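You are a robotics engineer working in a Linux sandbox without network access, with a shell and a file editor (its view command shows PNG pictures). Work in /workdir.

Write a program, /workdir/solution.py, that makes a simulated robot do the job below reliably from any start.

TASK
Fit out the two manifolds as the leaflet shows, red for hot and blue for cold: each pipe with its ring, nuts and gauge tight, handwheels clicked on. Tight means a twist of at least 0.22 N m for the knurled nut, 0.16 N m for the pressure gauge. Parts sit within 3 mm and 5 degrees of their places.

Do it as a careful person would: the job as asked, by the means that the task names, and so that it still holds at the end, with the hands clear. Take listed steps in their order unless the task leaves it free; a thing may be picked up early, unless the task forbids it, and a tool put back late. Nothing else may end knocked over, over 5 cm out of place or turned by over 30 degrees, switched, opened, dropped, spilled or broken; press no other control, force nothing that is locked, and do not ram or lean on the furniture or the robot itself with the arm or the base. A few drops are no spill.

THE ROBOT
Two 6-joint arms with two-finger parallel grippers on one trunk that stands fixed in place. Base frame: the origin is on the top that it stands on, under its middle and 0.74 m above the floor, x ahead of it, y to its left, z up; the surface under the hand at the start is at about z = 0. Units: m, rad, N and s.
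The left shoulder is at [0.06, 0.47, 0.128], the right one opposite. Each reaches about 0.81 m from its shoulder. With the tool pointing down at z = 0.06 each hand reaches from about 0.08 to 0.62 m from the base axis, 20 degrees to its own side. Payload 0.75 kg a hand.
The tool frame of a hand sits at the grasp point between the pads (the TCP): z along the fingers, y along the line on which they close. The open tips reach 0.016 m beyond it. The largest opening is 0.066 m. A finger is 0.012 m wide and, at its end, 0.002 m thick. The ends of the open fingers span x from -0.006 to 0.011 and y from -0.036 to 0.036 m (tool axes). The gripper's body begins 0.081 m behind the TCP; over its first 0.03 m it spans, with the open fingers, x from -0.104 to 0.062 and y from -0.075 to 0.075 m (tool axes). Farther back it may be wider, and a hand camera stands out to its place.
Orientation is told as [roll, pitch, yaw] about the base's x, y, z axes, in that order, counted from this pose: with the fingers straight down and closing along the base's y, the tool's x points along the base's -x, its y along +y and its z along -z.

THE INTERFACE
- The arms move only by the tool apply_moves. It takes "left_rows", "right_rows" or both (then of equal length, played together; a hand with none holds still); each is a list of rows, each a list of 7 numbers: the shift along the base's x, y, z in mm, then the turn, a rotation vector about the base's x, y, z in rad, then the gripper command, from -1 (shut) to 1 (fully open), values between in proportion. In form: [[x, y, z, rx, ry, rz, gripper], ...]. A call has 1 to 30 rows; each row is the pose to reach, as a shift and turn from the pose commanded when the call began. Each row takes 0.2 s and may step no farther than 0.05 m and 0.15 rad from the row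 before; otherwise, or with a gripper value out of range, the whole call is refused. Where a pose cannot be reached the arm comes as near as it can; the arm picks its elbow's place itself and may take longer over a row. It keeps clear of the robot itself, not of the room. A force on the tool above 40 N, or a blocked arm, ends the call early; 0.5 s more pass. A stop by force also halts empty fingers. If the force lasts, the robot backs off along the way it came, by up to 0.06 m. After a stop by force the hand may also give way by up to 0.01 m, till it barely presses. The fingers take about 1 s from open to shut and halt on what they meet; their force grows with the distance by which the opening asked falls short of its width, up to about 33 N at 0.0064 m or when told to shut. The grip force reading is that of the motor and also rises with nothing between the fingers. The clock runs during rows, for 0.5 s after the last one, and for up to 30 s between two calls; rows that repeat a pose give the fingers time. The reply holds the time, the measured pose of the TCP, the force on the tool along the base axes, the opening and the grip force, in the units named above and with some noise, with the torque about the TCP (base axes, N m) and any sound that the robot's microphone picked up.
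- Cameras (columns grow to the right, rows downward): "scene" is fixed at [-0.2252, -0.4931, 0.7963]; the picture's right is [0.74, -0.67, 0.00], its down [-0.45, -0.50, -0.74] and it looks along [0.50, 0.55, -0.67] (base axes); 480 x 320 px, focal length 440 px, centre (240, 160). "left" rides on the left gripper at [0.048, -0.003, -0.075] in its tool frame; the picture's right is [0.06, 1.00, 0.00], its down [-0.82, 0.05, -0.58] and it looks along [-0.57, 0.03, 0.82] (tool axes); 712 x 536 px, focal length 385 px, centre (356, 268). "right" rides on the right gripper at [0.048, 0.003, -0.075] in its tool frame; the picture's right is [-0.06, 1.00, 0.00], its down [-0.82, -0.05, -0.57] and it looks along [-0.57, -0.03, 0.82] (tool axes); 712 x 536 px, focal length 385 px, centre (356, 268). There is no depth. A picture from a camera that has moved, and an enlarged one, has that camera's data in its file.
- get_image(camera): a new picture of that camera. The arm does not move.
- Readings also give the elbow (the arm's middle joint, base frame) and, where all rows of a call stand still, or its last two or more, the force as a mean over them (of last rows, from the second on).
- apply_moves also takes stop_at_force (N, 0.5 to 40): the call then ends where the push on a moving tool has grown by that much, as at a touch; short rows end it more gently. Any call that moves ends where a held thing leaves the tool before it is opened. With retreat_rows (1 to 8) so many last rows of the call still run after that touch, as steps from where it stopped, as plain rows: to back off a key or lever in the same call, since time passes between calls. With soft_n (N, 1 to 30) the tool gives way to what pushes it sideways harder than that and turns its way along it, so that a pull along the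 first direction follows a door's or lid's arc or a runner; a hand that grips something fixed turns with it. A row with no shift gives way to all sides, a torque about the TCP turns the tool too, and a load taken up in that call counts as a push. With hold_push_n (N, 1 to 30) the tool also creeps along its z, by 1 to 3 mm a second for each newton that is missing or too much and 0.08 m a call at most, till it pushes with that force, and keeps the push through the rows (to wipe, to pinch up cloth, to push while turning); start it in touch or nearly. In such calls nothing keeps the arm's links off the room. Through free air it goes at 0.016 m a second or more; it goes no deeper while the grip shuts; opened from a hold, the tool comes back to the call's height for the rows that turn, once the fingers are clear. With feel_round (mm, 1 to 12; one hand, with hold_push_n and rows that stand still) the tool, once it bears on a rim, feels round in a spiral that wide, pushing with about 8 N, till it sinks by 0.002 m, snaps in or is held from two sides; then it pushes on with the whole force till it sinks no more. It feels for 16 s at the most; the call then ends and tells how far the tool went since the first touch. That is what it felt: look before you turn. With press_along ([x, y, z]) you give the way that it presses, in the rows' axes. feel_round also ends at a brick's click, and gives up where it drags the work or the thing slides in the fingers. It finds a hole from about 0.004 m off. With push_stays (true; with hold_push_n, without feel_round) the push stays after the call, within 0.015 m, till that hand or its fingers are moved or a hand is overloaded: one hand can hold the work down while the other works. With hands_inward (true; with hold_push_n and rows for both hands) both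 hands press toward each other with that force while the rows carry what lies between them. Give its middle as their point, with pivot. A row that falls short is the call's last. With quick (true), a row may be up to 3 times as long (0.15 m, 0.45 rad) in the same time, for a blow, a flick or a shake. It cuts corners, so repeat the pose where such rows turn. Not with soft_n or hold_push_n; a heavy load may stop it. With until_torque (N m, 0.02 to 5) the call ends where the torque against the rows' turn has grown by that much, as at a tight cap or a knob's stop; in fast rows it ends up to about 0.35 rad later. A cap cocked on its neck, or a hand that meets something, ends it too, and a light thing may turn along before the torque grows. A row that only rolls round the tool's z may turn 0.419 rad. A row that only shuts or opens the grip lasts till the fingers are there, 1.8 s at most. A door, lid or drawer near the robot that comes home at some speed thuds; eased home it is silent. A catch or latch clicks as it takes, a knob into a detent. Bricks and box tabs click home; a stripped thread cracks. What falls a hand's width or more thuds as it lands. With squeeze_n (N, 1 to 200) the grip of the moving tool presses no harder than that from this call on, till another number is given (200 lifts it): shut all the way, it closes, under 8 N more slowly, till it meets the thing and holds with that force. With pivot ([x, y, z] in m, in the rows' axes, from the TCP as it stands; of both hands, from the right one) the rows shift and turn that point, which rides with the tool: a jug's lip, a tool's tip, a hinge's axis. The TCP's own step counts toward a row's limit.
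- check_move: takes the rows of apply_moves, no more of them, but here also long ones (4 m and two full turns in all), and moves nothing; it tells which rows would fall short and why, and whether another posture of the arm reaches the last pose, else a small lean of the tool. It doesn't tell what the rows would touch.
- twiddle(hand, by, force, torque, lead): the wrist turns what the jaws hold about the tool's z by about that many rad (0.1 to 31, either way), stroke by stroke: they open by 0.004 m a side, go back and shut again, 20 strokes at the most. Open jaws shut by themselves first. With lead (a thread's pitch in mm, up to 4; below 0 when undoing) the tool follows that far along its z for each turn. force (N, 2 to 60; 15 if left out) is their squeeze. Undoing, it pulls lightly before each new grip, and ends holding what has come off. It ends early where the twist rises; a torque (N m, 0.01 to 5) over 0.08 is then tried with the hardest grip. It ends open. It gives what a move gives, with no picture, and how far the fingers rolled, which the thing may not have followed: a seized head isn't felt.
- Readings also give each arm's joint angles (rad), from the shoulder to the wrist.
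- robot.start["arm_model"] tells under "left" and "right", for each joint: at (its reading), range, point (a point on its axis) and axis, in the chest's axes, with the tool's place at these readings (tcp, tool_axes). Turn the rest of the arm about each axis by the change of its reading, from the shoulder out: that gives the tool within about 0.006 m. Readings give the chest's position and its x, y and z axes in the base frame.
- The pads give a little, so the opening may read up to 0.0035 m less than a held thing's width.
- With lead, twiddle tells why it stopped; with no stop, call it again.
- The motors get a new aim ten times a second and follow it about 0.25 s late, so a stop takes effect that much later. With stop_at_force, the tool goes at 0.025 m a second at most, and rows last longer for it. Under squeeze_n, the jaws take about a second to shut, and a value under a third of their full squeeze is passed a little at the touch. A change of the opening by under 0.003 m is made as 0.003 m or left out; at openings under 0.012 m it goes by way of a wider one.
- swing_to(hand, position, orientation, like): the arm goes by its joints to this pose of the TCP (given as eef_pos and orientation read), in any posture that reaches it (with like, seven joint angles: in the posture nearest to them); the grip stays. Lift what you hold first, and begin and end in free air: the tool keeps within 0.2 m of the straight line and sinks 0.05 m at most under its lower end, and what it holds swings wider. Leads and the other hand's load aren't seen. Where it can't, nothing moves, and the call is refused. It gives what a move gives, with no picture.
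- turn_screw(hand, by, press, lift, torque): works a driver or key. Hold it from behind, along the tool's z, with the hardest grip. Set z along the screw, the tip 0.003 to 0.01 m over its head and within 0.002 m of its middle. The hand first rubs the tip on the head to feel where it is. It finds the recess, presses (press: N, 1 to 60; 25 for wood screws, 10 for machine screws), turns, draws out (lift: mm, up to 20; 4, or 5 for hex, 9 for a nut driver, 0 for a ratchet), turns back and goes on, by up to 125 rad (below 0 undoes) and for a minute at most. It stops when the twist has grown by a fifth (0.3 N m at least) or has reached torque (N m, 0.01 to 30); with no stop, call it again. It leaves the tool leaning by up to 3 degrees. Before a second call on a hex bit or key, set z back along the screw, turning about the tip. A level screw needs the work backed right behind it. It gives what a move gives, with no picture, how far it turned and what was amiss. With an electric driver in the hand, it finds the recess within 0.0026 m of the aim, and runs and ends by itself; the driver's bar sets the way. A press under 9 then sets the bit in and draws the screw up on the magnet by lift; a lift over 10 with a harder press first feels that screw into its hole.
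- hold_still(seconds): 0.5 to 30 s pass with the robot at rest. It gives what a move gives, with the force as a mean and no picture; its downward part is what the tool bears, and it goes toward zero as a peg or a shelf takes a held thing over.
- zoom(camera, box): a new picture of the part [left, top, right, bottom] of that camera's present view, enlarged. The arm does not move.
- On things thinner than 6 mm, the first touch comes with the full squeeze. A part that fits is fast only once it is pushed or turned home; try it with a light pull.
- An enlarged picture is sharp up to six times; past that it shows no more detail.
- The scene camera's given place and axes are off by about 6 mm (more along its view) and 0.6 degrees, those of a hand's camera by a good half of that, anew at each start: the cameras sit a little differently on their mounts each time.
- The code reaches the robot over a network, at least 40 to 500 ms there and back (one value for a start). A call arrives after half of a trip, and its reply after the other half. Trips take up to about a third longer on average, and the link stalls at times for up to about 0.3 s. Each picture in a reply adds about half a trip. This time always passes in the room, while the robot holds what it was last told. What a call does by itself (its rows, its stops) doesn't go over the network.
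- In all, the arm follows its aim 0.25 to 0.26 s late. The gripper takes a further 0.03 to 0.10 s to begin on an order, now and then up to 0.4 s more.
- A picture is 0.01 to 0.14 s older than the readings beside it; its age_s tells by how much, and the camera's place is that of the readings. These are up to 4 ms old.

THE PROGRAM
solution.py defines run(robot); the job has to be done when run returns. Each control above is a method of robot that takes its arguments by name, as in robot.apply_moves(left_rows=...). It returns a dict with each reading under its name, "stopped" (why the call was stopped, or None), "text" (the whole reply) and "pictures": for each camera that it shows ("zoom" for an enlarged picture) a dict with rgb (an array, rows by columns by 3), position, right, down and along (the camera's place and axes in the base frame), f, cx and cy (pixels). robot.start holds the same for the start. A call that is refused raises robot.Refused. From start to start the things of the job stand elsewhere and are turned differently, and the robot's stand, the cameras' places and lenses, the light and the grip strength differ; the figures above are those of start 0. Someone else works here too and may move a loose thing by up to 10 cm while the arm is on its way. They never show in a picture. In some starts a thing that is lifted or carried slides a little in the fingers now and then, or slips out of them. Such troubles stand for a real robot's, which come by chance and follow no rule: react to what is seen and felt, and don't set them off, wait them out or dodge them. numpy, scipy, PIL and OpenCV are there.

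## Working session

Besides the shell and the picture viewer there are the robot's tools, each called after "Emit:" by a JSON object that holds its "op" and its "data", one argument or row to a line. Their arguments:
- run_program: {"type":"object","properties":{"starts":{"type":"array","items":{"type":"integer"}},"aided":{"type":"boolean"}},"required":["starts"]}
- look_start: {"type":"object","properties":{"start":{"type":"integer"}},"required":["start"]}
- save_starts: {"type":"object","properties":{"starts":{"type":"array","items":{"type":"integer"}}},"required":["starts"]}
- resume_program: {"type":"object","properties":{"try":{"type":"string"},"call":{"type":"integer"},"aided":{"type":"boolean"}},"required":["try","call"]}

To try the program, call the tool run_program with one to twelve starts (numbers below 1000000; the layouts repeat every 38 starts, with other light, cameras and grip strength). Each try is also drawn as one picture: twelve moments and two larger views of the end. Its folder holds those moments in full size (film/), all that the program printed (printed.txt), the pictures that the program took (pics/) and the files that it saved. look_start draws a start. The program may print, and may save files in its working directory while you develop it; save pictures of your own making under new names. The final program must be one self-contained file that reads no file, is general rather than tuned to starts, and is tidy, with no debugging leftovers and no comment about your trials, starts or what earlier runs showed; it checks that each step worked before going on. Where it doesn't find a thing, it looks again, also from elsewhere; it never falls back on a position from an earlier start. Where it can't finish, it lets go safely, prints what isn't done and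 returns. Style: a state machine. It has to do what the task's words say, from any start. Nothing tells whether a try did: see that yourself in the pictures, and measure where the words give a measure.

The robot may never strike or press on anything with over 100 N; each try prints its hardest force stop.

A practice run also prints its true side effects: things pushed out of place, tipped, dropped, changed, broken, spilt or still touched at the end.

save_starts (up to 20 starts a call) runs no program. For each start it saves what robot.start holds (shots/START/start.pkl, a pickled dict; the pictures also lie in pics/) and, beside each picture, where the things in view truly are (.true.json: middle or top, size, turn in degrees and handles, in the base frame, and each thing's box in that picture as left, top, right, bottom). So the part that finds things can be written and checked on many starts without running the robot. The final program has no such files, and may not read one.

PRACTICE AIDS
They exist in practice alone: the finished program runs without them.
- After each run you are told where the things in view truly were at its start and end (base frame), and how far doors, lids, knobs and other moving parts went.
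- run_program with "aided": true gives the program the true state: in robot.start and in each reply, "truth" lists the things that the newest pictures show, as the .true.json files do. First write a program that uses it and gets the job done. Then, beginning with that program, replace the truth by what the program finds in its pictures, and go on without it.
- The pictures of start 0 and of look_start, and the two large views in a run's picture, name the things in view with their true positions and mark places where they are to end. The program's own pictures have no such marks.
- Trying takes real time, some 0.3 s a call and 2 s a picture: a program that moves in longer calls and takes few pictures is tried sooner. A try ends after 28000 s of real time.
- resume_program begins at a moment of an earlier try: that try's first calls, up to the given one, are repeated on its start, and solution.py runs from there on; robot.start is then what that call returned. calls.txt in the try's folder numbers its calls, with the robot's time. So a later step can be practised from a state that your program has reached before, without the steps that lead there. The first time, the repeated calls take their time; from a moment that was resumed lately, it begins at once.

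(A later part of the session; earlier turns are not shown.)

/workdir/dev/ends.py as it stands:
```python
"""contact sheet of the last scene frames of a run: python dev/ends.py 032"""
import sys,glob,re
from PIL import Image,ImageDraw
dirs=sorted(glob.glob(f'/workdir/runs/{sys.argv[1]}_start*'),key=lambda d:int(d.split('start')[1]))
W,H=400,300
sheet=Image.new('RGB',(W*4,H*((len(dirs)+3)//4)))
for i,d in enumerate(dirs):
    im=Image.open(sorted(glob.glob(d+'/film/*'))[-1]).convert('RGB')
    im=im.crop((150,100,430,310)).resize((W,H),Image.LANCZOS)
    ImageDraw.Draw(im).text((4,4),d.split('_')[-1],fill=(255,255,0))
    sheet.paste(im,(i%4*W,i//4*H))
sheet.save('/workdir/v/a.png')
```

```bash
cd /workdir; python dev/ends.py 043; grep -n "40 N\|limit" runs/043_start328/calls.txt | cut -c1-300 | head; head -5 runs/043_start328/calls.txt | cut -c1-300; ls runs/043_start328
```

```text
1 1.9 s swing_to
2 3.0 s swing_to
3 6.8 s apply_moves
4 8.9 s apply_moves
5 9.3 s get_image
calls.txt
film
film.png
pics
printed.txt
solution.py
```

View /workdir/v/a.png

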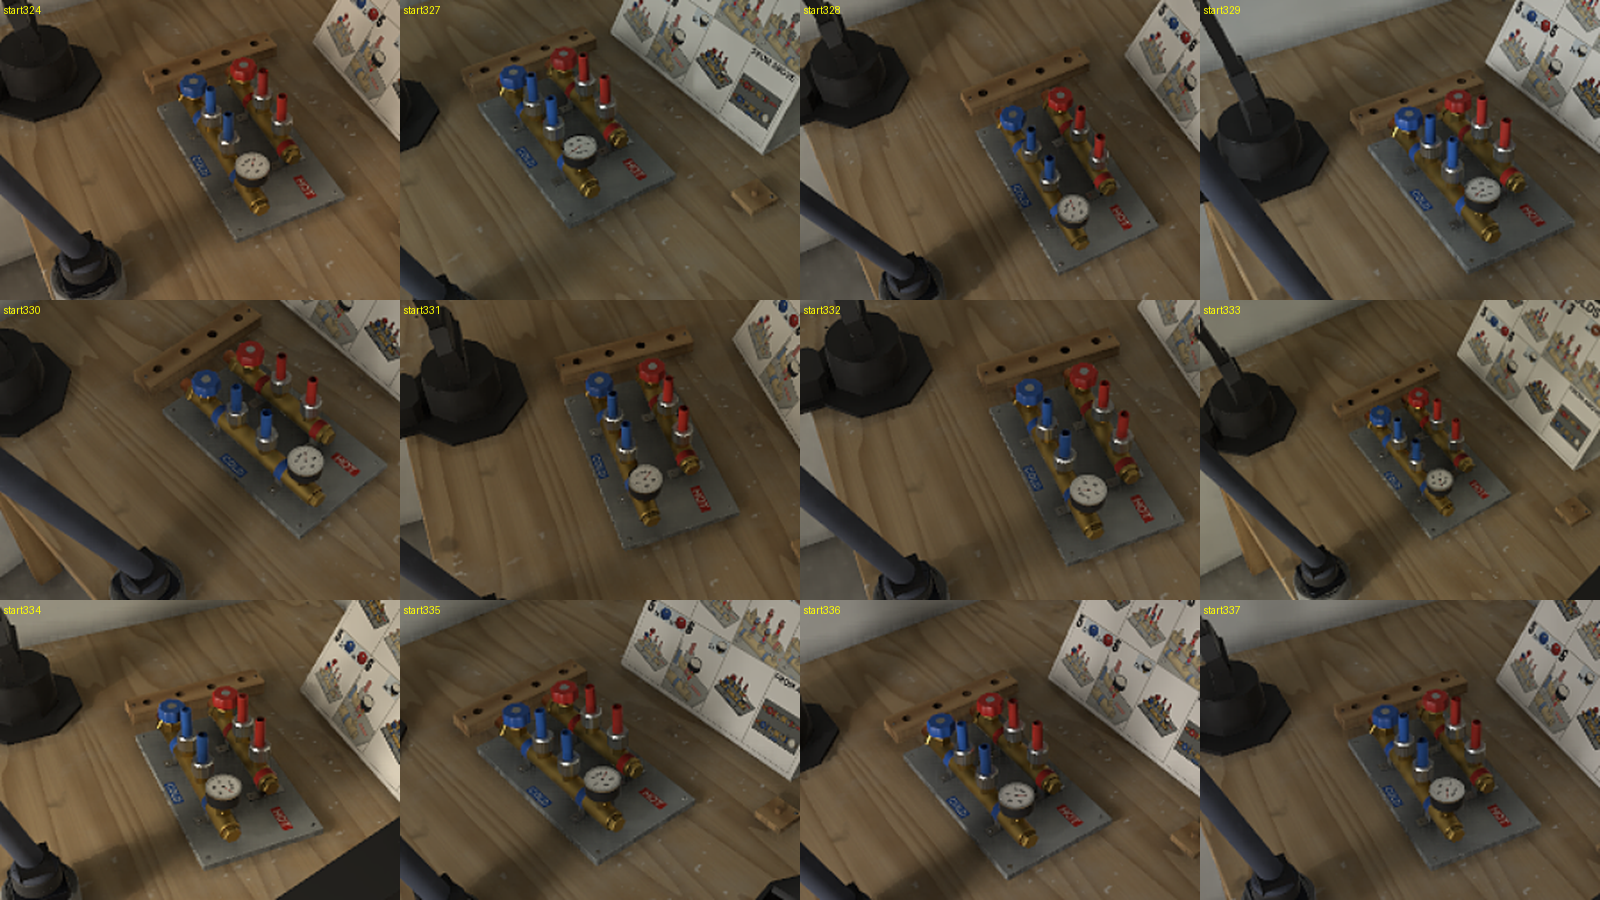

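```bash
cd /workdir; cat runs/043_start330/printed.txt; grep -v "s apply_moves$\|s get_image$\|s swing_to$" runs/043_start330/calls.txt | head -20; ls runs/043_start330/pics | grep png | tr '\n' ' '; cat dev/rawpics.py
```

```text
Backing off from "tighten": it is not tight
Backing off from "tighten": it is not tight
Backing off from "grasp": stopped in row 2 (left hand): the force on the tool passed its limit at 40 N (the readings are from after the stop); the commanded pose is now the measured one
000_left.png 000_right.png 000_scene.png 006_left.png 009_left.png 011_left.png 014_left.png 016_left.png 019_left.png 021_left.png 025_right.png 028_right.png 030_right.png 033_right.png 035_right.png 038_right.png 042_left.png 049_left.png 068_left.png 070_left.png 077_left.png 088_left.png 091_left.png 097_left.png 114_left.png 116_left.png 122_left.png 138_left.png 141_left.png 146_left.png 164_left.png 168_left.png 174_left.png 189_left.png 191_left.png 197_left.png 211_left.png 213_left.png 221_left.png 232_left.png 235_left.png 240_left.png 389_left.png 398_right.png 403_right.png 412_left.png 417_left.png 482_right.png 488_right.png 497_left.png 502_left.png 559_left.png 565_left.png 629_left.png 634_left.png 657_right.png 666_right.png 674_left.png 680_left.png 698_right.png 704_right.png 714_left.png 720_left.png """sheet of a single-file run's pictures: python dev/rawpics.py RUN name.. [c=3] [s=0.7]"""
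import sys,glob,numpy as np
from PIL import Image,ImageDraw
run=sys.argv[1];opt=dict(x.split('=') for x in sys.argv[2:] if '=' in x);c=int(opt.get('c',3));s=float(opt.get('s',.7))
fs=[glob.glob(f'/workdir/runs/{run}/pics/{int(n):03d}_*.png')[0] for n in sys.argv[2:] if n.isdigit()]
W,H=int(712*s),int(536*s);sheet=Image.new('RGB',(W*c,H*((len(fs)+c-1)//c)))
for i,f in enumerate(fs):
    im=Image.fromarray((255*(np.array(Image.open(f).convert('RGB'))/255)**.7).astype(np.uint8)).resize((W,H),Image.LANCZOS)
    ImageDraw.Draw(im).text((4,4),f.split('/')[-1],fill=(255,255,0));sheet.paste(im,(i%c*W,i//c*H))
sheet.save('/workdir/v/a.png')
```

```bash
cd /workdir; cat src/40_arm.py
```

```text
# ---------------------------------------------------------------- arms

FINGER_TIP = np.array([[9, 0, 15.56], [-1.48, -0.09, 15.54]]) * MM
FINGER_INNER = np.array([[-1.48, -0.09, 15.54], [-23.12, 6.01, -43.45]]) * MM
FINGER_OUTER = np.array([[7.84, 1.64, 17.37], [15.97, 18.78, -22.67]]) * MM
FINGER_TINT = np.array([1.055, 1, 0.97])
BASE_RADIUS, TURRET_RADIUS, MAST = 0.105, 0.065, (0 * Z, Z, 0.052)


class Halt(Exception):
    """A move or a step did not get to its end."""


class HandCamera:
    """Knows where the camera sits on its gripper, and its colour cast; the fingers in a picture tell both."""

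    def __init__(self, sign, picture, tool, opening):
        view = View(picture)
        place = np.array([0.048, -0.00285 * sign, -0.075])
        self.given_axes = tool[:3, :3].T @ view.given[:3, :3]
        self.information = np.diag([0.01] * 3 + [0.1] * 3)
        self.evidence = self.information @ np.r_[place, 0, 0, 0]
        self.read_tool(view, tool)
        right, along = unit(np.array([0.06 * sign, 0.998, 0])), unit(np.array([-0.574, 0.0345 * sign, 0.818]))
        axes = Rotation.from_matrix(np.array([right, np.cross(along, right), along]).T).as_matrix()
        self.mount = self.measure_mount(view, inverse(pose(axes, place)), opening)
        self.mask_fingers(view, opening)
        self.sample = view
        fingers = view.rgb[:330][cv2.erode(1 - view.free, np.ones((25, 25), np.uint8))[:330] > 0].mean(0)
        self.balance = FINGER_TINT * fingers[1] / fingers

    @staticmethod
    def measure_mount(view, tool, opening):
        fingers = Shape()
        for side in (1, -1):
            for edge, outward, count, ends in ((FINGER_TIP, Y * side, 8, (0.15, 0.85)),
                                               (FINGER_INNER, Y * side, 30, (0.03, 1)),
                                               (FINGER_OUTER, -X, 30, (0.04, 1))):
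                a, b = (edge + Y * opening / 2) * (1, side, 1)
                fingers.line(a + ends[0] * (b - a), a + ends[1] * (b - a), outward, LIGHT, count)
        points, _, normals = view.project(tool, fingers.fixed)
        light = cv2.GaussianBlur(np.log(view.rgb.sum(2) + 25), (0, 0), 1.5)
        slopes = np.dstack([cv2.Sobel(light, -1, 1, 0), cv2.Sobel(light, -1, 0, 1)]) / 8
        shifts = grid(*[np.arange(-14, 14.1, 0.8) * MM] * 3)
        scores = sum(np.clip(-view.sample(slopes, view.pixel(point + shifts @ tool[:3, :3].T)) @ normal, -0.05, 0.1)
                     for point, normal in zip(points, normals))
        spread, fits = lever(inverse(tool)) @ np.diag([6 * MM] * 3 + [0.01] * 3), []
        for _ in range(6):
            best = shifts[scores.argmax()]
            scores[norm(shifts - best) < 2 * MM] = -np.inf
            start = np.linalg.solve(spread, np.r_[best, 0, 0, 0])
            fits.append(view.fit(fingers, tool, spread, (6, 5, 4, 3, 2, 2, 2, 2), start=start))
        return inverse(max(fits, key=lambda fit: fit.found).T)

    def read_tool(self, view, last):
        """The tool's pose as the motors read it when the picture was taken, 'last' being their reading before that.

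        The camera's given place is offset both in the tool's axes and in the base's; all pictures so far tell how.
        """
        axes, place = view.given[:3, :3] @ self.given_axes.T, view.given[:3, 3]
        J = np.c_[axes, np.eye(3)]
        self.information = self.information + J.T @ J
        self.evidence = self.evidence + J.T @ (place - last[:3, 3])
        return pose(axes, place - J @ np.linalg.solve(self.information, self.evidence))

    def mask_fingers(self, view, opening):
        shoulder = FINGER_OUTER[0] + 0.7 * (FINGER_OUTER[1] - FINGER_OUTER[0])
        root = FINGER_INNER[0] + 1.3 * (FINGER_INNER[1] - FINGER_INNER[0])
        outline = np.array([root, *FINGER_TIP[::-1], FINGER_OUTER[0], shoulder, shoulder + 0.2 * Y, root + 0.2 * Y])
        for side in (1, -1):
            pixels = view.pixel(carry(inverse(self.mount), (outline + Y * opening / 2) * (1, side, 1)))
            cv2.fillPoly(view.free, [np.round(pixels).astype(np.int32)], 0)
        view.free = cv2.erode(view.free, np.ones((9, 9), np.uint8))


class Arm:
    """One arm. Poses are true ones; joint angles are as read, mirrored so that both arms have the same formulas.

    'errors' holds what the readings miss: six joint offsets, the sag of four joints and the shoulder's shift.
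    'aim' is the commanded joint angles. Weight and friction leave each joint off its aim by a lag: one when its
    angle rises and one when it falls, each growing with the joint's load.
    """
    ERROR_SPREAD = np.array([0.025, 0.03, 0.03, 0.06, 0.06, 0.06, 0.05, 0.08, 0.15, 0.15, 0.003, 0.003, 0.003])
    LOW, HIGH = np.array([-2.9, -1.7, 0.25, -1.3, 0.2, -2.92]), np.array([2.9, 1.12, 3.0, 1.3, 2.12, 2.92])
    WARNINGS = 'out of reach', 'leant on something'
    LAGS = np.array([[-3.2, 0, -2.8, -2.8, -3.7, -3.8], [3, 34.4, 14.7, 3.5, 4, 3.5]]) / 1000
    LAGS_PER_LOAD = np.array([[0, 31, 0, 65, 50, 0], [0, 81, 0, 65, 45, 0]]) / 1000

    def __init__(self, robot, side):
        self.robot, self.side, self.sign = robot, side, 1 if side == 'left' else -1
        model, chest = robot.start['arm_model'][side], np.array(robot.start['chest position'])
        points, at = np.array(model['point']) + chest, model['at']
        self.shoulder, upper = points[1], points[3] - points[1]
        self.lengths = norm(upper), norm(points[5] - points[3]), norm(model['tcp'] + chest - points[5])
        self.crook = np.arctan2(upper @ about_z(at[0] * np.sign(model['axis'][0][2]))[:, 0], upper[2]) - at[1]
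        self.errors, self.slack, self.slack_at = np.zeros(13), np.zeros(6), np.zeros(6)
        self.grip, self.doubt, self.adrift, self.clicks = 1.0, np.zeros(6), True, 0
        self.take(robot.start)
        self.aim = self.q.copy()
        self.camera = HandCamera(self.sign, robot.start['pictures'][side], self.forward(self.q), self.opening)

    # -- kinematics

    def chain(self, q):
        """Each joint's place and axis, and the tool's pose."""
        heading = about_z(q[0])
        forearm = heading @ about_y(q[1] + q[2])
        rolled = forearm @ about_z(q[3])
        axes = rolled @ about_y(q[4]) @ about_z(q[5])
        elbow = self.shoulder + self.lengths[0] * (heading @ about_y(q[1] + self.crook))[:, 2]
        wrist = elbow + self.lengths[1] * forearm[:, 2]
        return (np.array([self.shoulder, self.shoulder, elbow, wrist, wrist, wrist]),
                np.array([Z, heading[:, 1], heading[:, 1], forearm[:, 2], rolled[:, 1], axes[:, 2]]),
                pose(axes, wrist + self.lengths[2] * axes[:, 2]))

    def forward(self, q):
        return self.chain(q)[2]

    def backward(self, T):
        upper, fore, hand = self.lengths
        wrist = T[:3, 3] - hand * T[:3, 2] - self.shoulder
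        bend = np.arccos(np.clip((wrist @ wrist - upper ** 2 - fore ** 2) / (2 * upper * fore), -1, 1))
        rise = np.arctan2(norm(wrist[:2]), wrist[2]) - np.arctan2(fore * np.sin(bend), upper + fore * np.cos(bend))
        heading = np.arctan2(wrist[1], wrist[0])
        W = (about_z(heading) @ about_y(rise + bend)).T @ T[:3, :3]
        flip = 1 if W[0, 2] >= 0 else -1
        return np.array([heading, rise - self.crook, bend + self.crook, np.arctan2(flip * W[1, 2], flip * W[0, 2]),
                         flip * np.arccos(np.clip(W[2, 2], -1, 1)), np.arctan2(flip * W[2, 1], -flip * W[2, 0])])

    def loads(self, q):
        """For each joint, the lever of the weight that it bears, less its usual value."""
        places, axes, tool = self.chain(q)
        masses = places[3] + np.outer([0.3, 0.4, 1, 1], carry(tool, (-0.01, 0, -0.1)) - places[3])
        return np.r_[0, (np.cross(masses - places[1:5], -Z) * axes[1:5]).sum(1) - (0.35, 0.25, 0, 0), 0]

    def modelled(self, q):
        """The tool's pose by the error model, and how each of the errors nudges it."""
        loads = self.loads(q)
        places, axes, tool = self.chain(q + self.errors[:6] + np.r_[0, self.errors[6:10], 0] * loads)
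        turns = np.c_[np.cross(axes, tool[:3, 3] - places) @ tool[:3, :3], axes @ tool[:3, :3]]
        effects = np.r_[turns, turns[1:5] * loads[1:5, None], np.c_[tool[:3, :3], np.zeros((3, 3))]]
        return shifted(tool, self.errors[10:]), effects.T

    def tool(self, q=None):
        """The tool's true pose: the model's, with what the last sight of the plate nearby left unexplained."""
        q = self.q if q is None else q
        return self.modelled(q)[0] @ nudge(self.slack * np.exp(-(norm(q - self.slack_at) / 0.7) ** 2))

    def joints(self, T):
        q = wanted = self.backward(T)
        for _ in range(4):
            q = q + wrap(wanted - self.backward(self.tool(q)))
        return q

    def reaches(self, T, margin=0.0):
        """Whether the joints allow a pose, and the upper arm does not lean back sideways to where a wall may be."""
        q = self.backward(T) - self.errors[:6]
        sideways = self.sign * self.lengths[0] * np.sin(min(q[1], 0)) * np.sin(q[0])
        within = np.all((q > self.LOW + margin) & (q < self.HIGH - margin)) and q[2] > self.crook + 0.3 + margin
        return bool(within and sideways < min(0.15 - 0.07 * np.cos(q[0]), 0.105))

    # -- motion

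    def take(self, reply):
        axes = Rotation.from_euler('xyz', reply[self.side + '_orientation']).as_matrix() @ DOWN
        self.q = self.backward(pose(axes, reply[self.side + '_eef_pos']))
        self.opening, self.push = reply[self.side + '_grip_width'], reply[self.side + '_wrist_force'][2]
        self.twist, self.posture = -axes[:, 2] @ reply[self.side + '_wrist_torque'], reply[self.side + '_joint angles']
        self.clicks += 'snap' in reply['text']
        return reply

    def band(self, q):
        """How far each joint comes to rest from its aim when it rises and when it falls."""
        return self.LAGS + self.LAGS_PER_LOAD * self.loads(q)

    def anchor(self):
        """In free air, commands the aim outright if a stop has left it in doubt."""
        if self.adrift:
            T = self.forward(self.aim)
            angles = Rotation.from_matrix(T[:3, :3] @ DOWN).as_euler('xyz')
            try:
                self.take(self.robot.swing_to(hand=self.side, position=T[:3, 3].tolist(), orientation=angles.tolist(),
                                              like=list(self.posture)))
                self.doubt, self.adrift = np.zeros(6), False
            except self.robot.Refused:
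                self.lose_aim(self.q - self.band(self.q).mean(0))

    def lose_aim(self, guess):
        self.aim, self.adrift = guess, True
        self.doubt = self.doubt + np.array([0.008, 0.02, 0.015, 0.008, 0.008, 0.02]) ** 2

    def learn(self, goal, travel):
        """A Kalman filter that corrects the aim by where the joints that moved have come to rest."""
        moved, surprise = abs(travel) > 0.015, self.q - goal
        self.doubt = self.doubt + moved * (0.0003 ** 2 + 0.1 * np.maximum(surprise ** 2 - 0.012 ** 2, 0))
        gain = moved * self.doubt / (self.doubt + 0.0035 ** 2)
        self.aim, self.doubt = self.aim + gain * surprise, self.doubt * (1 - gain)

    def steps(self, a, b):
        """The poses from one set of joint angles to the next, each within a row's limits of the one before."""
        widest, count = 0.4 if np.array_equal(a[:5], b[:5]) else 0.145, 1
        while True:
            poses = [self.forward(q) for q in np.linspace(a, b, count + 1)]
            gaps = np.array([gap(A, B) for A, B in zip(poses, poses[1:])])
            shift, swing = norm(gaps[:, :3]).max(), norm(gaps[:, 3:]).max()
            worst = max(shift / 0.047, swing / widest, abs(b - a).max() / count / 0.4)
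            if worst <= 1:
                return poses[1:]
            count = int(count * worst) + 1

    def send(self, aims, **options):
        """Commands joint aims. Raises Halt at a warning, and at any stop but one on the torque that was asked for."""
        poses = [self.forward(self.aim)] + [T for a, b in zip([self.aim] + aims, aims) for T in self.steps(a, b)]
        for first in range(0, len(poses) - 1, 30):
            origin = poses[first]
            rows = [np.r_[(T - origin)[:3, 3] / MM, rotvec(T[:3, :3] @ origin[:3, :3].T), self.grip].tolist()
                    for T in poses[first + 1:first + 31]]
            reply = self.take(self.robot.apply_moves(**{self.side + '_rows': rows}, **options))
            trouble = reply['stopped'] or ', '.join(words for words in self.WARNINGS if words in reply['text'])
            if trouble:
                break
        self.aim = aims[-1].copy()
        if 'torque grew' in trouble:
            self.lose_aim(np.r_[self.aim[:5], self.q[5] - 0.02])
        elif trouble:
            self.lose_aim(self.q - self.band(self.q).mean(0))
            raise Halt(trouble)
        return reply

    def follow(self, path, rest=False, touch=False):
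        """Moves through joint angles, aiming beyond them by the lags. With 'rest' it then takes the strain off.

        Friction best holds a joint still when it is aimed midway between its lags.
        Unless the tool may 'touch' something, where it ends is checked, and tells more about the aim.
        """
        q, aim, travel, aims = self.q, self.aim, np.zeros(6), []
        for goal in path:
            rising, falling = self.band(goal)
            step = np.where(abs(goal - q) > np.where(travel, 0.0008, 0.0013), goal - q, 0)
            aim = np.select([step > 0, step < 0, travel == 0],
                            [goal - rising, goal - falling, q - (rising + falling) / 2], aim)
            q, travel = q + step, np.where(step * travel < 0, step, travel + step)
            aims.append(aim)
        if rest:
            aims += [aim, aim, aim + (q - self.band(q).mean(0) - aim) * (0, 0.6, 0.5, 0, 0, 0)]
        reply = self.send(aims)
        if not touch:
            if norm((self.forward(q) - self.forward(self.q))[:3, 3]) > 0.03:
                self.lose_aim(self.q - self.band(self.q).mean(0))
                raise Halt('the arm fell short')
            self.learn(q, travel)
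        return reply

    def relax(self):
        """Aims at where the arm is, so that it neither presses nor creeps."""
        self.send([self.q - self.band(self.q).mean(0)])

    def roll(self, angle, pace=0.39, **options):
        angles = np.linspace(self.aim[5], angle, int(abs(angle - self.aim[5]) / pace) + 2)[1:]
        return self.send([np.r_[self.aim[:5], each] for each in angles], **options)

    def straight(self, T, pace=0.03, since=None):
        """The joint path along a straight line to T, at 'pace' a row and slower at its end."""
        q = self.q if since is None else since
        start, end = self.tool(q), self.joints(T)
        count = int(max(norm(T[:3, 3] - start[:3, 3]) / pace, abs(end - q).max() / 0.13)) + 1
        shares = np.r_[np.arange(1, count), count - 0.25, count] / count
        swing = rotvec(T[:3, :3] @ start[:3, :3].T)
        return [self.joints(pose(turn(swing * share) @ start[:3, :3], start[:3, 3] + share * (T[:3, 3] - start[:3, 3])))
                for share in shares]

    def glide(self, T, pace=0.03, **options):
        return self.follow(self.straight(T, pace), **options)

    def settle(self, T, point=np.zeros(3), within=0.6 * MM, **options):
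        """Brings a point that rides with the tool to where it is with the tool at T, by a few small moves."""
        goal = T
        for count in range(5):
            miss = carry(self.tool(), point) - carry(T, point)
            if norm(miss * (1, 1, 0.5)) < within and norm(gap(self.tool(), T)[3:]) < 0.07:
                break
            goal = shifted(goal, -0.4 * (count > 1) * np.clip(miss, -0.004, (0.004, 0.004, 0.001)))
            self.glide(goal, 0.01, **options)

    def ask_opening(self, opening):
        """The fingers go there during the next move."""
        self.grip = float(np.clip(2 * opening / FULL_OPENING - 1, -1, 1))

    def open(self, opening):
        self.ask_opening(opening)
        self.send([self.aim])

    def shut(self, squeeze=200):
        self.ask_opening(0)
        self.send([self.aim], squeeze_n=squeeze)

    def look(self):
        view = View(self.robot.get_image(camera=self.side)['pictures'][self.side], self.camera.balance)
        self.camera.mask_fingers(view, self.opening)
        self.q = self.backward(self.camera.read_tool(view, self.forward(self.q)))
        view.arm, view.q = self, self.q
        return locate(view)


def locate(view):
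    """Gives a picture its 'eye', the true pose of the camera that took it, as far as that is known by now."""
    view.eye = view.arm.tool(view.q) @ view.arm.camera.mount
    return view
```

```bash
cd /workdir; sed -n 385,400p runs/043_start330/calls.txt; ls runs/043_start328/pics | grep png | tr '\n' ' '; python dev/rawpics.py 043_start330 232 235 240 389 398 403 c=3 s=0.7
```

```text
385 592.9 s apply_moves
386 593.7 s apply_moves
387 594.7 s apply_moves
388 596.1 s apply_moves
389 597.7 s apply_moves
390 599.3 s apply_moves
391 601.8 s apply_moves
392 602.8 s apply_moves
393 603.6 s apply_moves
394 605.2 s apply_moves
395 609.5 s apply_moves
396 610.3 s apply_moves
397 611.4 s apply_moves
398 614.9 s apply_moves
399 615.7 s apply_moves
400 617.1 s apply_moves
000_left.png 000_right.png 000_scene.png 006_left.png 009_left.png 011_left.png 014_left.png 016_left.png 019_left.png 021_left.png 026_right.png 029_right.png 031_right.png 034_right.png 036_right.png 041_left.png 044_left.png 050_left.png 065_left.png 068_left.png 074_left.png 088_left.png 090_left.png 097_left.png 109_left.png 112_left.png 119_left.png 132_left.png 135_left.png 142_left.png 160_left.png 162_left.png 173_left.png 193_left.png 197_left.png 203_left.png 223_left.png 225_left.png 235_left.png 253_left.png 255_left.png 261_left.png 376_left.png 383_left.png 490_left.png 493_left.png 495_left.png 497_left.png 499_left.png 501_left.png 504_right.png 511_right.png 519_left.png 524_left.png 592_left.png 594_left.png 599_left.png 672_left.png 681_right.png 686_right.png 694_left.png 700_left.png 724_left.png 729_left.png 748_left.png 756_right.png 762_right.png 772_left.png 778_left.png 
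```

View /workdir/v/a.png

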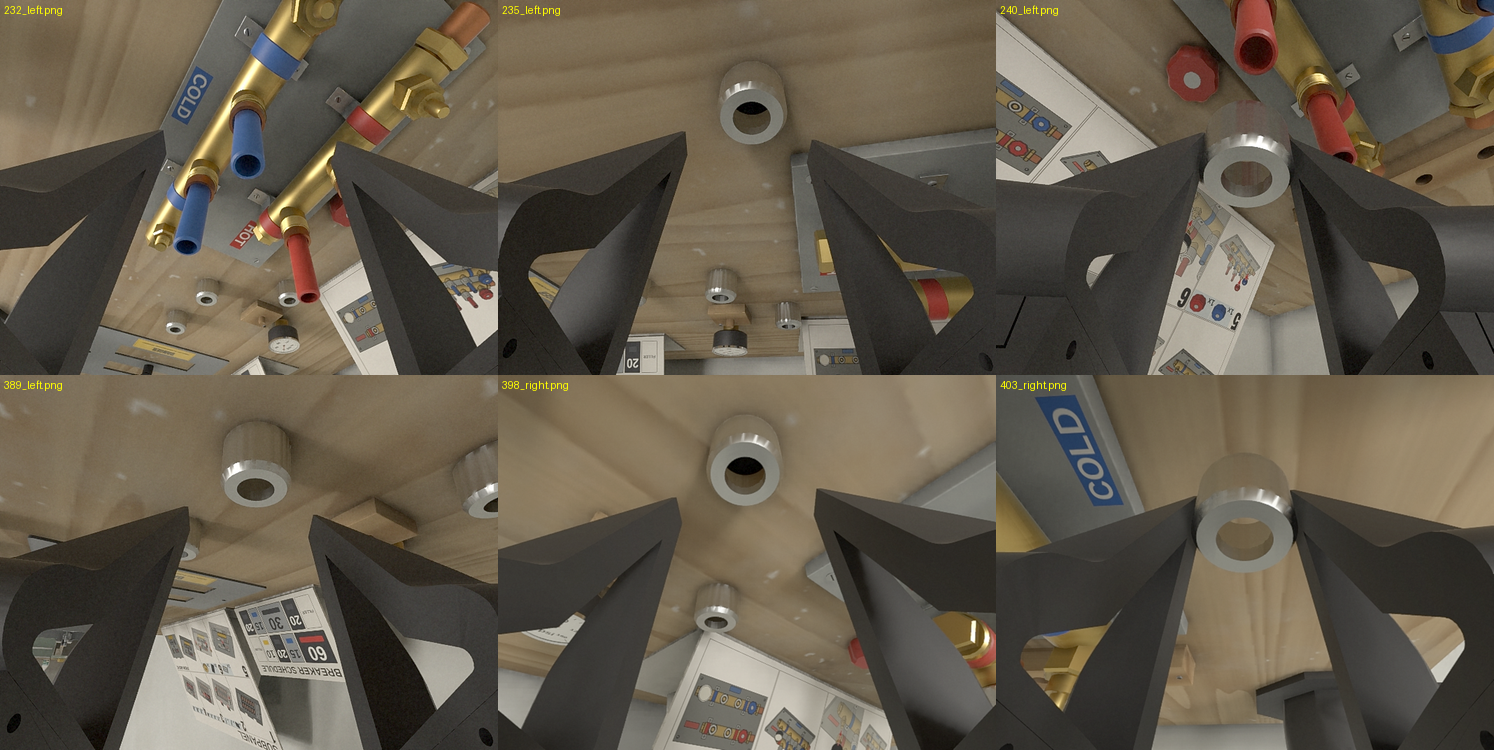

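```bash
cd /workdir; python dev/rawpics.py 043_start328 376 490 493 592 594 672 c=3 s=0.7; sed -n 486,494p runs/043_start328/calls.txt | tr '\n' ';'; echo; sed -n 590,600p runs/043_start328/calls.txt | tr '\n' ';'; echo; sed -n 670,682p runs/043_start328/calls.txt | tr '\n' ';'; cat src/60_plan.py
```

```text
486 897.0 s apply_moves;487 898.6 s apply_moves;488 900.6 s apply_moves;489 902.9 s apply_moves;490 904.2 s apply_moves;491 905.3 s apply_moves;492 907.0 s apply_moves;493 910.6 s apply_moves;494 911.7 s apply_moves;
590 1122.0 s apply_moves;591 1124.7 s apply_moves;592 1127.4 s apply_moves;593 1130.1 s apply_moves;594 1131.2 s apply_moves;595 1133.2 s apply_moves;596 1135.1 s apply_moves;597 1136.2 s apply_moves;598 1137.5 s apply_moves;599 1138.8 s apply_moves;600 1139.9 s apply_moves;
670 1278.2 s apply_moves;671 1278.5 s get_image;672 1281.6 s apply_moves;673 1283.1 s apply_moves;674 1284.4 s apply_moves;675 1285.7 s apply_moves;676 1287.3 s apply_moves;677 1288.8 s apply_moves;678 1289.9 s apply_moves;679 1291.6 s apply_moves;680 1293.5 s apply_moves;681 1295.2 s apply_moves;682 1296.5 s apply_moves;# ---------------------------------------------------------------- planning

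PINCH, TIPS = np.array([3.5, 0, 11]) * MM, 0.016
BODY = np.r_[grid(np.linspace(-0.104, 0.062, 15), np.linspace(-0.075, 0.075, 13), [-0.079]),
             grid(np.linspace(-0.104, 0.062, 5), np.linspace(-0.075, 0.075, 5), [-0.111]),
             grid([0.04, 0.068], [-0.022, 0, 0.022], [-0.066, -0.09])]
LINK = 0.035 * np.r_[np.eye(3), -np.eye(3)]
HAND_BALLS = np.array([(2, 4, 4, 18), (-29, 7, -74, 27), (2, 12, -54, 37)]) * MM
STEEPEST, HOVER, HIGHEST, RELAY_COST = 1.05, 0.045, 0.32, 2.5
HOLD_ANGLES = np.arange(-15, 16) * 0.2


@functools.lru_cache(32)
def finger_points(opening):
    """Points on both fingers, in the tool's frame; t is how many mm behind the tips they lie."""
    one = np.vstack([grid(np.linspace(max(-1.5 - 0.37 * t, -25), min(9 + 0.2 * t, 22), 3),
                          (0.1 * t, min(2 + 0.42 * t, 9 + 0.25 * t)), [-t])
                     for t in (0, 5, 10, 16, 24, 33, 43, 54, 66, 80)])
    one = one * MM + (0, opening / 2, TIPS)
    return np.r_[one, one * (1, -1, 1)]


def part_points(kind, hold):
    rim = CIRCLE[::3] * kind.radius
    return carry(hold, np.r_[rim + kind.half * Z, rim - kind.half * Z])


def hold_at(kind, angle):
    """The pose in the tool of a part that is held with its axis at that angle to the fingers."""
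    return pose(about_y(angle) @ DOWN, PINCH) @ pose(at=-kind.pinch * Z)


def tilt(tool):
    return lean(-tool[:3, 2])


def parking(arm):
    return pose(DOWN, arm.shoulder * (1, 1, 0) + (0.28, -0.03 * arm.sign, 0.3))


def hover_over(tool):
    return shifted(tool, HOVER * unit(Z - tool[:3, 2]))


def raised(tool, rise, aside=0.0):
    """The pose so much higher, and drawn back until the camera sees a pipe so far 'aside' of the held part."""
    ahead = tool[:3, 0] * (1, 1, 0)
    return shifted(tool, rise * Z - (aside and aside + 0.025 * tool[2, 0]) * ahead / (ahead @ ahead))


def leeway(arm, tool, opening):
    """How much nearer the arm would let its fingers come to its own base or to the mast."""
    one = HAND_BALLS[:, :3] + Y * max(opening, 0.037) / 2
    balls = carry(tool, [one, one * (1, -1, 1)])
    return min((norm(balls - centre) - HAND_BALLS[:, 3]).min() - radius
               for centre, radius in (((*arm.shoulder[:2], 0.054), 0.105), (0.042 * Z, 0.049)))


def ladder(arm, T, top):
    """Joint angles that lift the tool from T to that height, drawing it in or out where the arm needs that."""
    rungs = []
    while T[2, 3] < top - 0.002:
        T = shifted(T, min(0.012 + 0.006 * len(rungs), 0.028, top - T[2, 3]) * Z)
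        outward = unit((T[:3, 3] - arm.shoulder) * (1, 1, 0))
        choices = (shifted(T, k * MM * outward) for k in (0, -5, 5, -10, 10, -20, 20, -35, 35))
        T = next((choice for choice in choices if arm.reaches(choice)), None)
        if T is None:
            break
        rungs.append((T[2, 3], arm.joints(T)))
    return rungs


class Terrain:
    """A height map, and the poses and routes that keep a hand clear of it."""
    MARGINS = np.array([-3, -1, 0, 1, 2, 3, 5, 7, 10])

    def __init__(self, table, but=None, spare=None):
        self.table, self.heights = table, table.heights(but, spare)
        heights = np.where(self.heights > 0, self.heights, np.float32(-1))
        self.layers = np.array([(cv2.dilate if k > 0 else cv2.erode)(heights, disc(abs(k))) + k * table.CELL
                                for k in self.MARGINS.tolist()])

    def clearance(self, points):
        i, j = self.table.cell(points).T
        return np.r_[-6, self.MARGINS][(points[:, 2] > self.layers[:, i, j]).all(1).sum()] * self.table.CELL

    def crowding(self, arm, tool, fingers, passing=False):
        """Near 0 with room to spare, 4 at a touch, more in a collision. Fingers need more room in passing."""
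        q = arm.backward(tool)
        places = arm.chain(q)[0]
        corner = arm.shoulder + 0.3 * (about_z(q[0]) @ about_y(q[1]))[:, 2]
        links = np.r_[np.linspace(places[2], places[3], 7), [carry(tool, -0.15 * Z), corner]]
        body = np.r_[carry(tool, BODY), (links[:, None] + LINK).reshape(-1, 3)]
        fingers = carry(tool, fingers)
        wide = min(self.clearance(body), body[:, 2].min())
        if passing:
            return 4 * np.exp(-min(wide, self.clearance(fingers), fingers[:, 2].min()) / 0.007)
        return 4 * np.exp(-np.array([wide / 0.007, self.clearance(fingers) / 0.003])).sum()

    def route(self, arm, goal, fingers):
        """The joint path to a pose: straight up, across at the lowest height with room, straight down."""
        start = arm.tool()
        ups, downs = ([(T[2, 3], q)] + ladder(arm, T, HIGHEST) for T, q in ((start, arm.q), (goal, arm.joints(goal))))
        best = np.inf, None
        for height in np.arange(min(start[2, 3], goal[2, 3]), HIGHEST + 0.05, 0.025):
            up, down = ([q for _, q in rungs[:1 + sum(z < height - 0.004 for z, _ in rungs)]] for rungs in (ups, downs))
            span = abs((down[-1] - up[-1]) * (1, 1, 1, 0.5, 0.5, 0.2)).max()
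            swing = np.linspace(up[-1], down[-1], int(span / 0.04) + 2)
            cost = sum(self.crowding(arm, arm.forward(q + arm.errors[:6]), fingers, True) - 0.054 for q in swing)
            if cost + 3 * height < best[0]:
                best = cost + 3 * height, up[1:] + up[-1:] + down[-1:] + down[::-1]
            if cost < 0.1:
                break
        return best[1]

    def rate(self, arm, tool, opening, *above):
        """The cost of working at a pose that is reached from the poses 'above'."""
        if tilt(tool) > STEEPEST or not (arm.reaches(tool, 0.06) and all(arm.reaches(T, 0.04) for T in above)):
            return np.inf
        q, fingers = arm.backward(tool), finger_points(opening)
        stretch = max(0.95 - min(arm.backward(T)[2] for T in (tool, *above)), 0) / 0.3
        failures = sum(norm(gap(tool, other) * (30, 30, 30, 1, 1, 1)) < 0.5 for other in self.table.failed)
        crowding = max(self.crowding(arm, T, fingers) + 4 * np.exp(-leeway(arm, T, opening) / 0.006)
                       for T in (tool, above[0]))
        roll = 0.03 * q[5] ** 2 + 3 * max(abs(q[5]) - 2.5, 0)
        return crowding + 1.5 * failures + 0.8 * tilt(tool) ** 2 + stretch ** 2 + roll

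    def close_ups(self, arm, place):
        """Two poses from which to look down at a place from close by, about a quarter turn apart."""
        tools = [pose(about_z(spin) @ about_y(angle) @ DOWN, place) @ pose(at=(0.025, 0, -0.075))
                 for spin in SPINS for angle in (-0.4, 0, 0.4)]
        chosen = []
        for cost, tool in sorted(((self.rate(arm, T, FULL_OPENING, T), T) for T in tools), key=lambda item: item[0]):
            if cost < 3 and len(chosen) < 2 and all(abs(tool[:3, 1] @ other[:3, 1]) < 0.4 for other in chosen):
                chosen.append(tool)
        return chosen

    def grasps(self, arm, part, angles=HOLD_ANGLES):
        """For each angle in the hand, the cheapest way to take a part: cost, tool pose and the part's pose in it."""
        kind, found = part.kind, []
        floor = self.table.floor(part.at)
        for angle in angles:
            best = np.inf, None, None
            for flip, spin in itertools.product((np.eye(3), DOWN)[:1 + kind.two_way], SPINS):
                T = part.T @ pose(flip @ about_z(spin))
                tool = T @ inverse(hold_at(kind, angle))
                if tilt(tool) < STEEPEST and abs(tool[2, 1]) < 0.2:
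                    lift = max(floor + MM - carry(tool, finger_points(kind.opening))[:, 2].min(), 0)
                    tool = shifted(tool, lift * Z)
                    cost = self.rate(arm, tool, kind.opening, hover_over(tool)) + (lift / 0.004) ** 2
                    if cost < best[0]:
                        best = cost, tool, inverse(tool) @ T
            if best[0] < np.inf:
                found.append(best)
        return found

    def placing(self, arm, kind, hold, middle, rise, aside):
        """The cheapest way to bring a held part down, its z up and its middle at a place: cost and tool pose."""
        tools = [pose(about_z(spin), middle) @ inverse(hold) for spin in SPINS]
        return min(((self.rate(arm, tool, kind.opening, raised(tool, rise, aside), raised(tool, rise)), tool)
                    for tool in tools), key=lambda item: item[0])

    def clearings(self, mounter):
        """Free places on the table where the mounting arm can take a part from straight above, the best first."""
        room = cv2.distanceTransform((self.heights == 0).astype(np.uint8), cv2.DIST_L2, 5).ravel() * self.table.CELL
        cells = self.table.cells
        reach = norm((cells - mounter.shoulder)[:, :2])
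        worth = np.minimum(room, 0.06) - 0.05 * norm(cells - self.table.calibration.plate[:3, 3])
        worth[(reach < 0.25) | (reach > 0.53) | (cells[:, 0] < 0.1) | (room < 0.035)] = -1
        places = []
        while len(places) < 12 and worth.max() > -1:
            places.append(cells[worth.argmax()])
            worth[norm(cells - places[-1]) < 0.05] = -1
        return places

    def righting(self, arm, part):
        """What it costs, beyond the usual, to take a part that lies on its side so that it can be stood upright."""
        costs = [cost for cost, _, hold in self.grasps(arm, part, HOLD_ANGLES[abs(HOLD_ANGLES) < STEEPEST])
                 if carry(inverse(hold), BODY)[:, 2].min() > 0.005 - part.kind.half]
        return np.clip(min(costs, default=np.inf) - 2, 0, 2 * RELAY_COST)

    def setting_down(self, arm, part, hold, places, mounter):
        """The cheapest way to put a held part in a clearing, best more upright than it lay: cost and tool pose."""
        kind, least, best = part.kind, np.inf, None
        for angle, height, *_ in kind.rests:
            righted = pose(about_y(angle * np.sign(hold[0, 2])) @ hold[:3, :3], hold[:3, 3])
            gain = lean(part.axis) - angle
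            if gain < -0.3 or tilt(righted) > STEEPEST:
                continue
            for (rank, place), spin in itertools.product(enumerate(places), SPINS):
                cost = 0.1 * rank + RELAY_COST * (angle + (angle > 0 and gain < 0.3))
                if cost + 0.8 * tilt(righted) ** 2 + 0.5 * (rank > 0) > least:
                    break
                tool = pose(about_z(spin), place + height * Z) @ inverse(righted)
                cost += self.rate(arm, tool, kind.opening, raised(tool, HOVER))
                if 0 < angle < 2 and cost < least:
                    cost += self.righting(mounter, Part(kind, tool @ hold))
                if cost < least:
                    least, best = cost, tool
        return least, best


class Scout:
    """Picks the poses from which a hand's camera shows most of what has not been seen well yet."""

    def __init__(self, table, arms):
        self.table, self.cells = table, grid(np.arange(0, 0.72, 0.025), np.arange(-0.5, 0.8, 0.025), [0])
        self.lookouts = {arm: self.find_lookouts(arm) for arm in arms}
        self.shown = {arm: np.array([quality(arm.camera.sample, T @ arm.camera.mount, self.cells)
                                     for T in self.lookouts[arm]], np.float32) for arm in arms}
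        self.focus(np.zeros(3), 1)

    @staticmethod
    def find_lookouts(arm):
        found = []
        for heading, reach, pitch, roll in grid(np.radians(np.arange(-75, 16, 15)) * arm.sign, [0.24, 0.32, 0.4, 0.47],
                                                [-0.3, 0, 0.3], [-2.6, -1.5, 0, 1.5, 2.6]):
            T = pose(about_z(heading) @ about_y(-pitch) @ about_z(roll) @ DOWN,
                     arm.shoulder * (1, 1, 0) + about_z(heading) @ (reach, 0, 0.28))
            if arm.reaches(T, 0.1):
                found.append(T)
        return found

    def focus(self, centre, radius):
        """Forgets the pictures so far, and wants to see the table around a place."""
        self.need = 1 / (1 + (norm((self.cells - centre)[:, :2]) / radius) ** 4)
        self.centre, self.radius, self.views, self.used, self.rounds = centre, radius, [], 0, 0

    def covers(self, places):
        """Whether the places are in the area that is searched, which widens round by round."""
        return norm((places - self.centre)[..., :2]) < min(2 * self.radius, 0.46) + 0.025 * self.rounds

    def best(self, arm, terrain, need):
        """The gain and the pose of the arm's best lookout that is clear of the terrain."""
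        gains = self.shown[arm] @ need
        for k, T in enumerate(self.lookouts[arm]):
            gains[k] *= 1 - 0.03 * abs(arm.backward(T) - arm.q).sum()
            gains[k] *= all(view.arm is not arm or norm(gap(view.eye, T @ arm.camera.mount) * (8, 8, 8, 1, 1, 1)) > 0.4
                            for view in self.views)
        for k in np.argsort(-gains):
            if terrain.crowding(arm, self.lookouts[arm][k], finger_points(FULL_OPENING), True) < 0.3:
                return gains[k], self.lookouts[arm][k]
        raise Halt('no lookout is clear')

    def note(self, view):
        self.views.append(view)
        shown = ~hidden(self.cells + 0.015 * Z, view.eye[:3, 3], self.table.rods())
        self.need *= 1 - 0.6 * shown * np.minimum(quality(view, view.eye, self.cells), 1)
```

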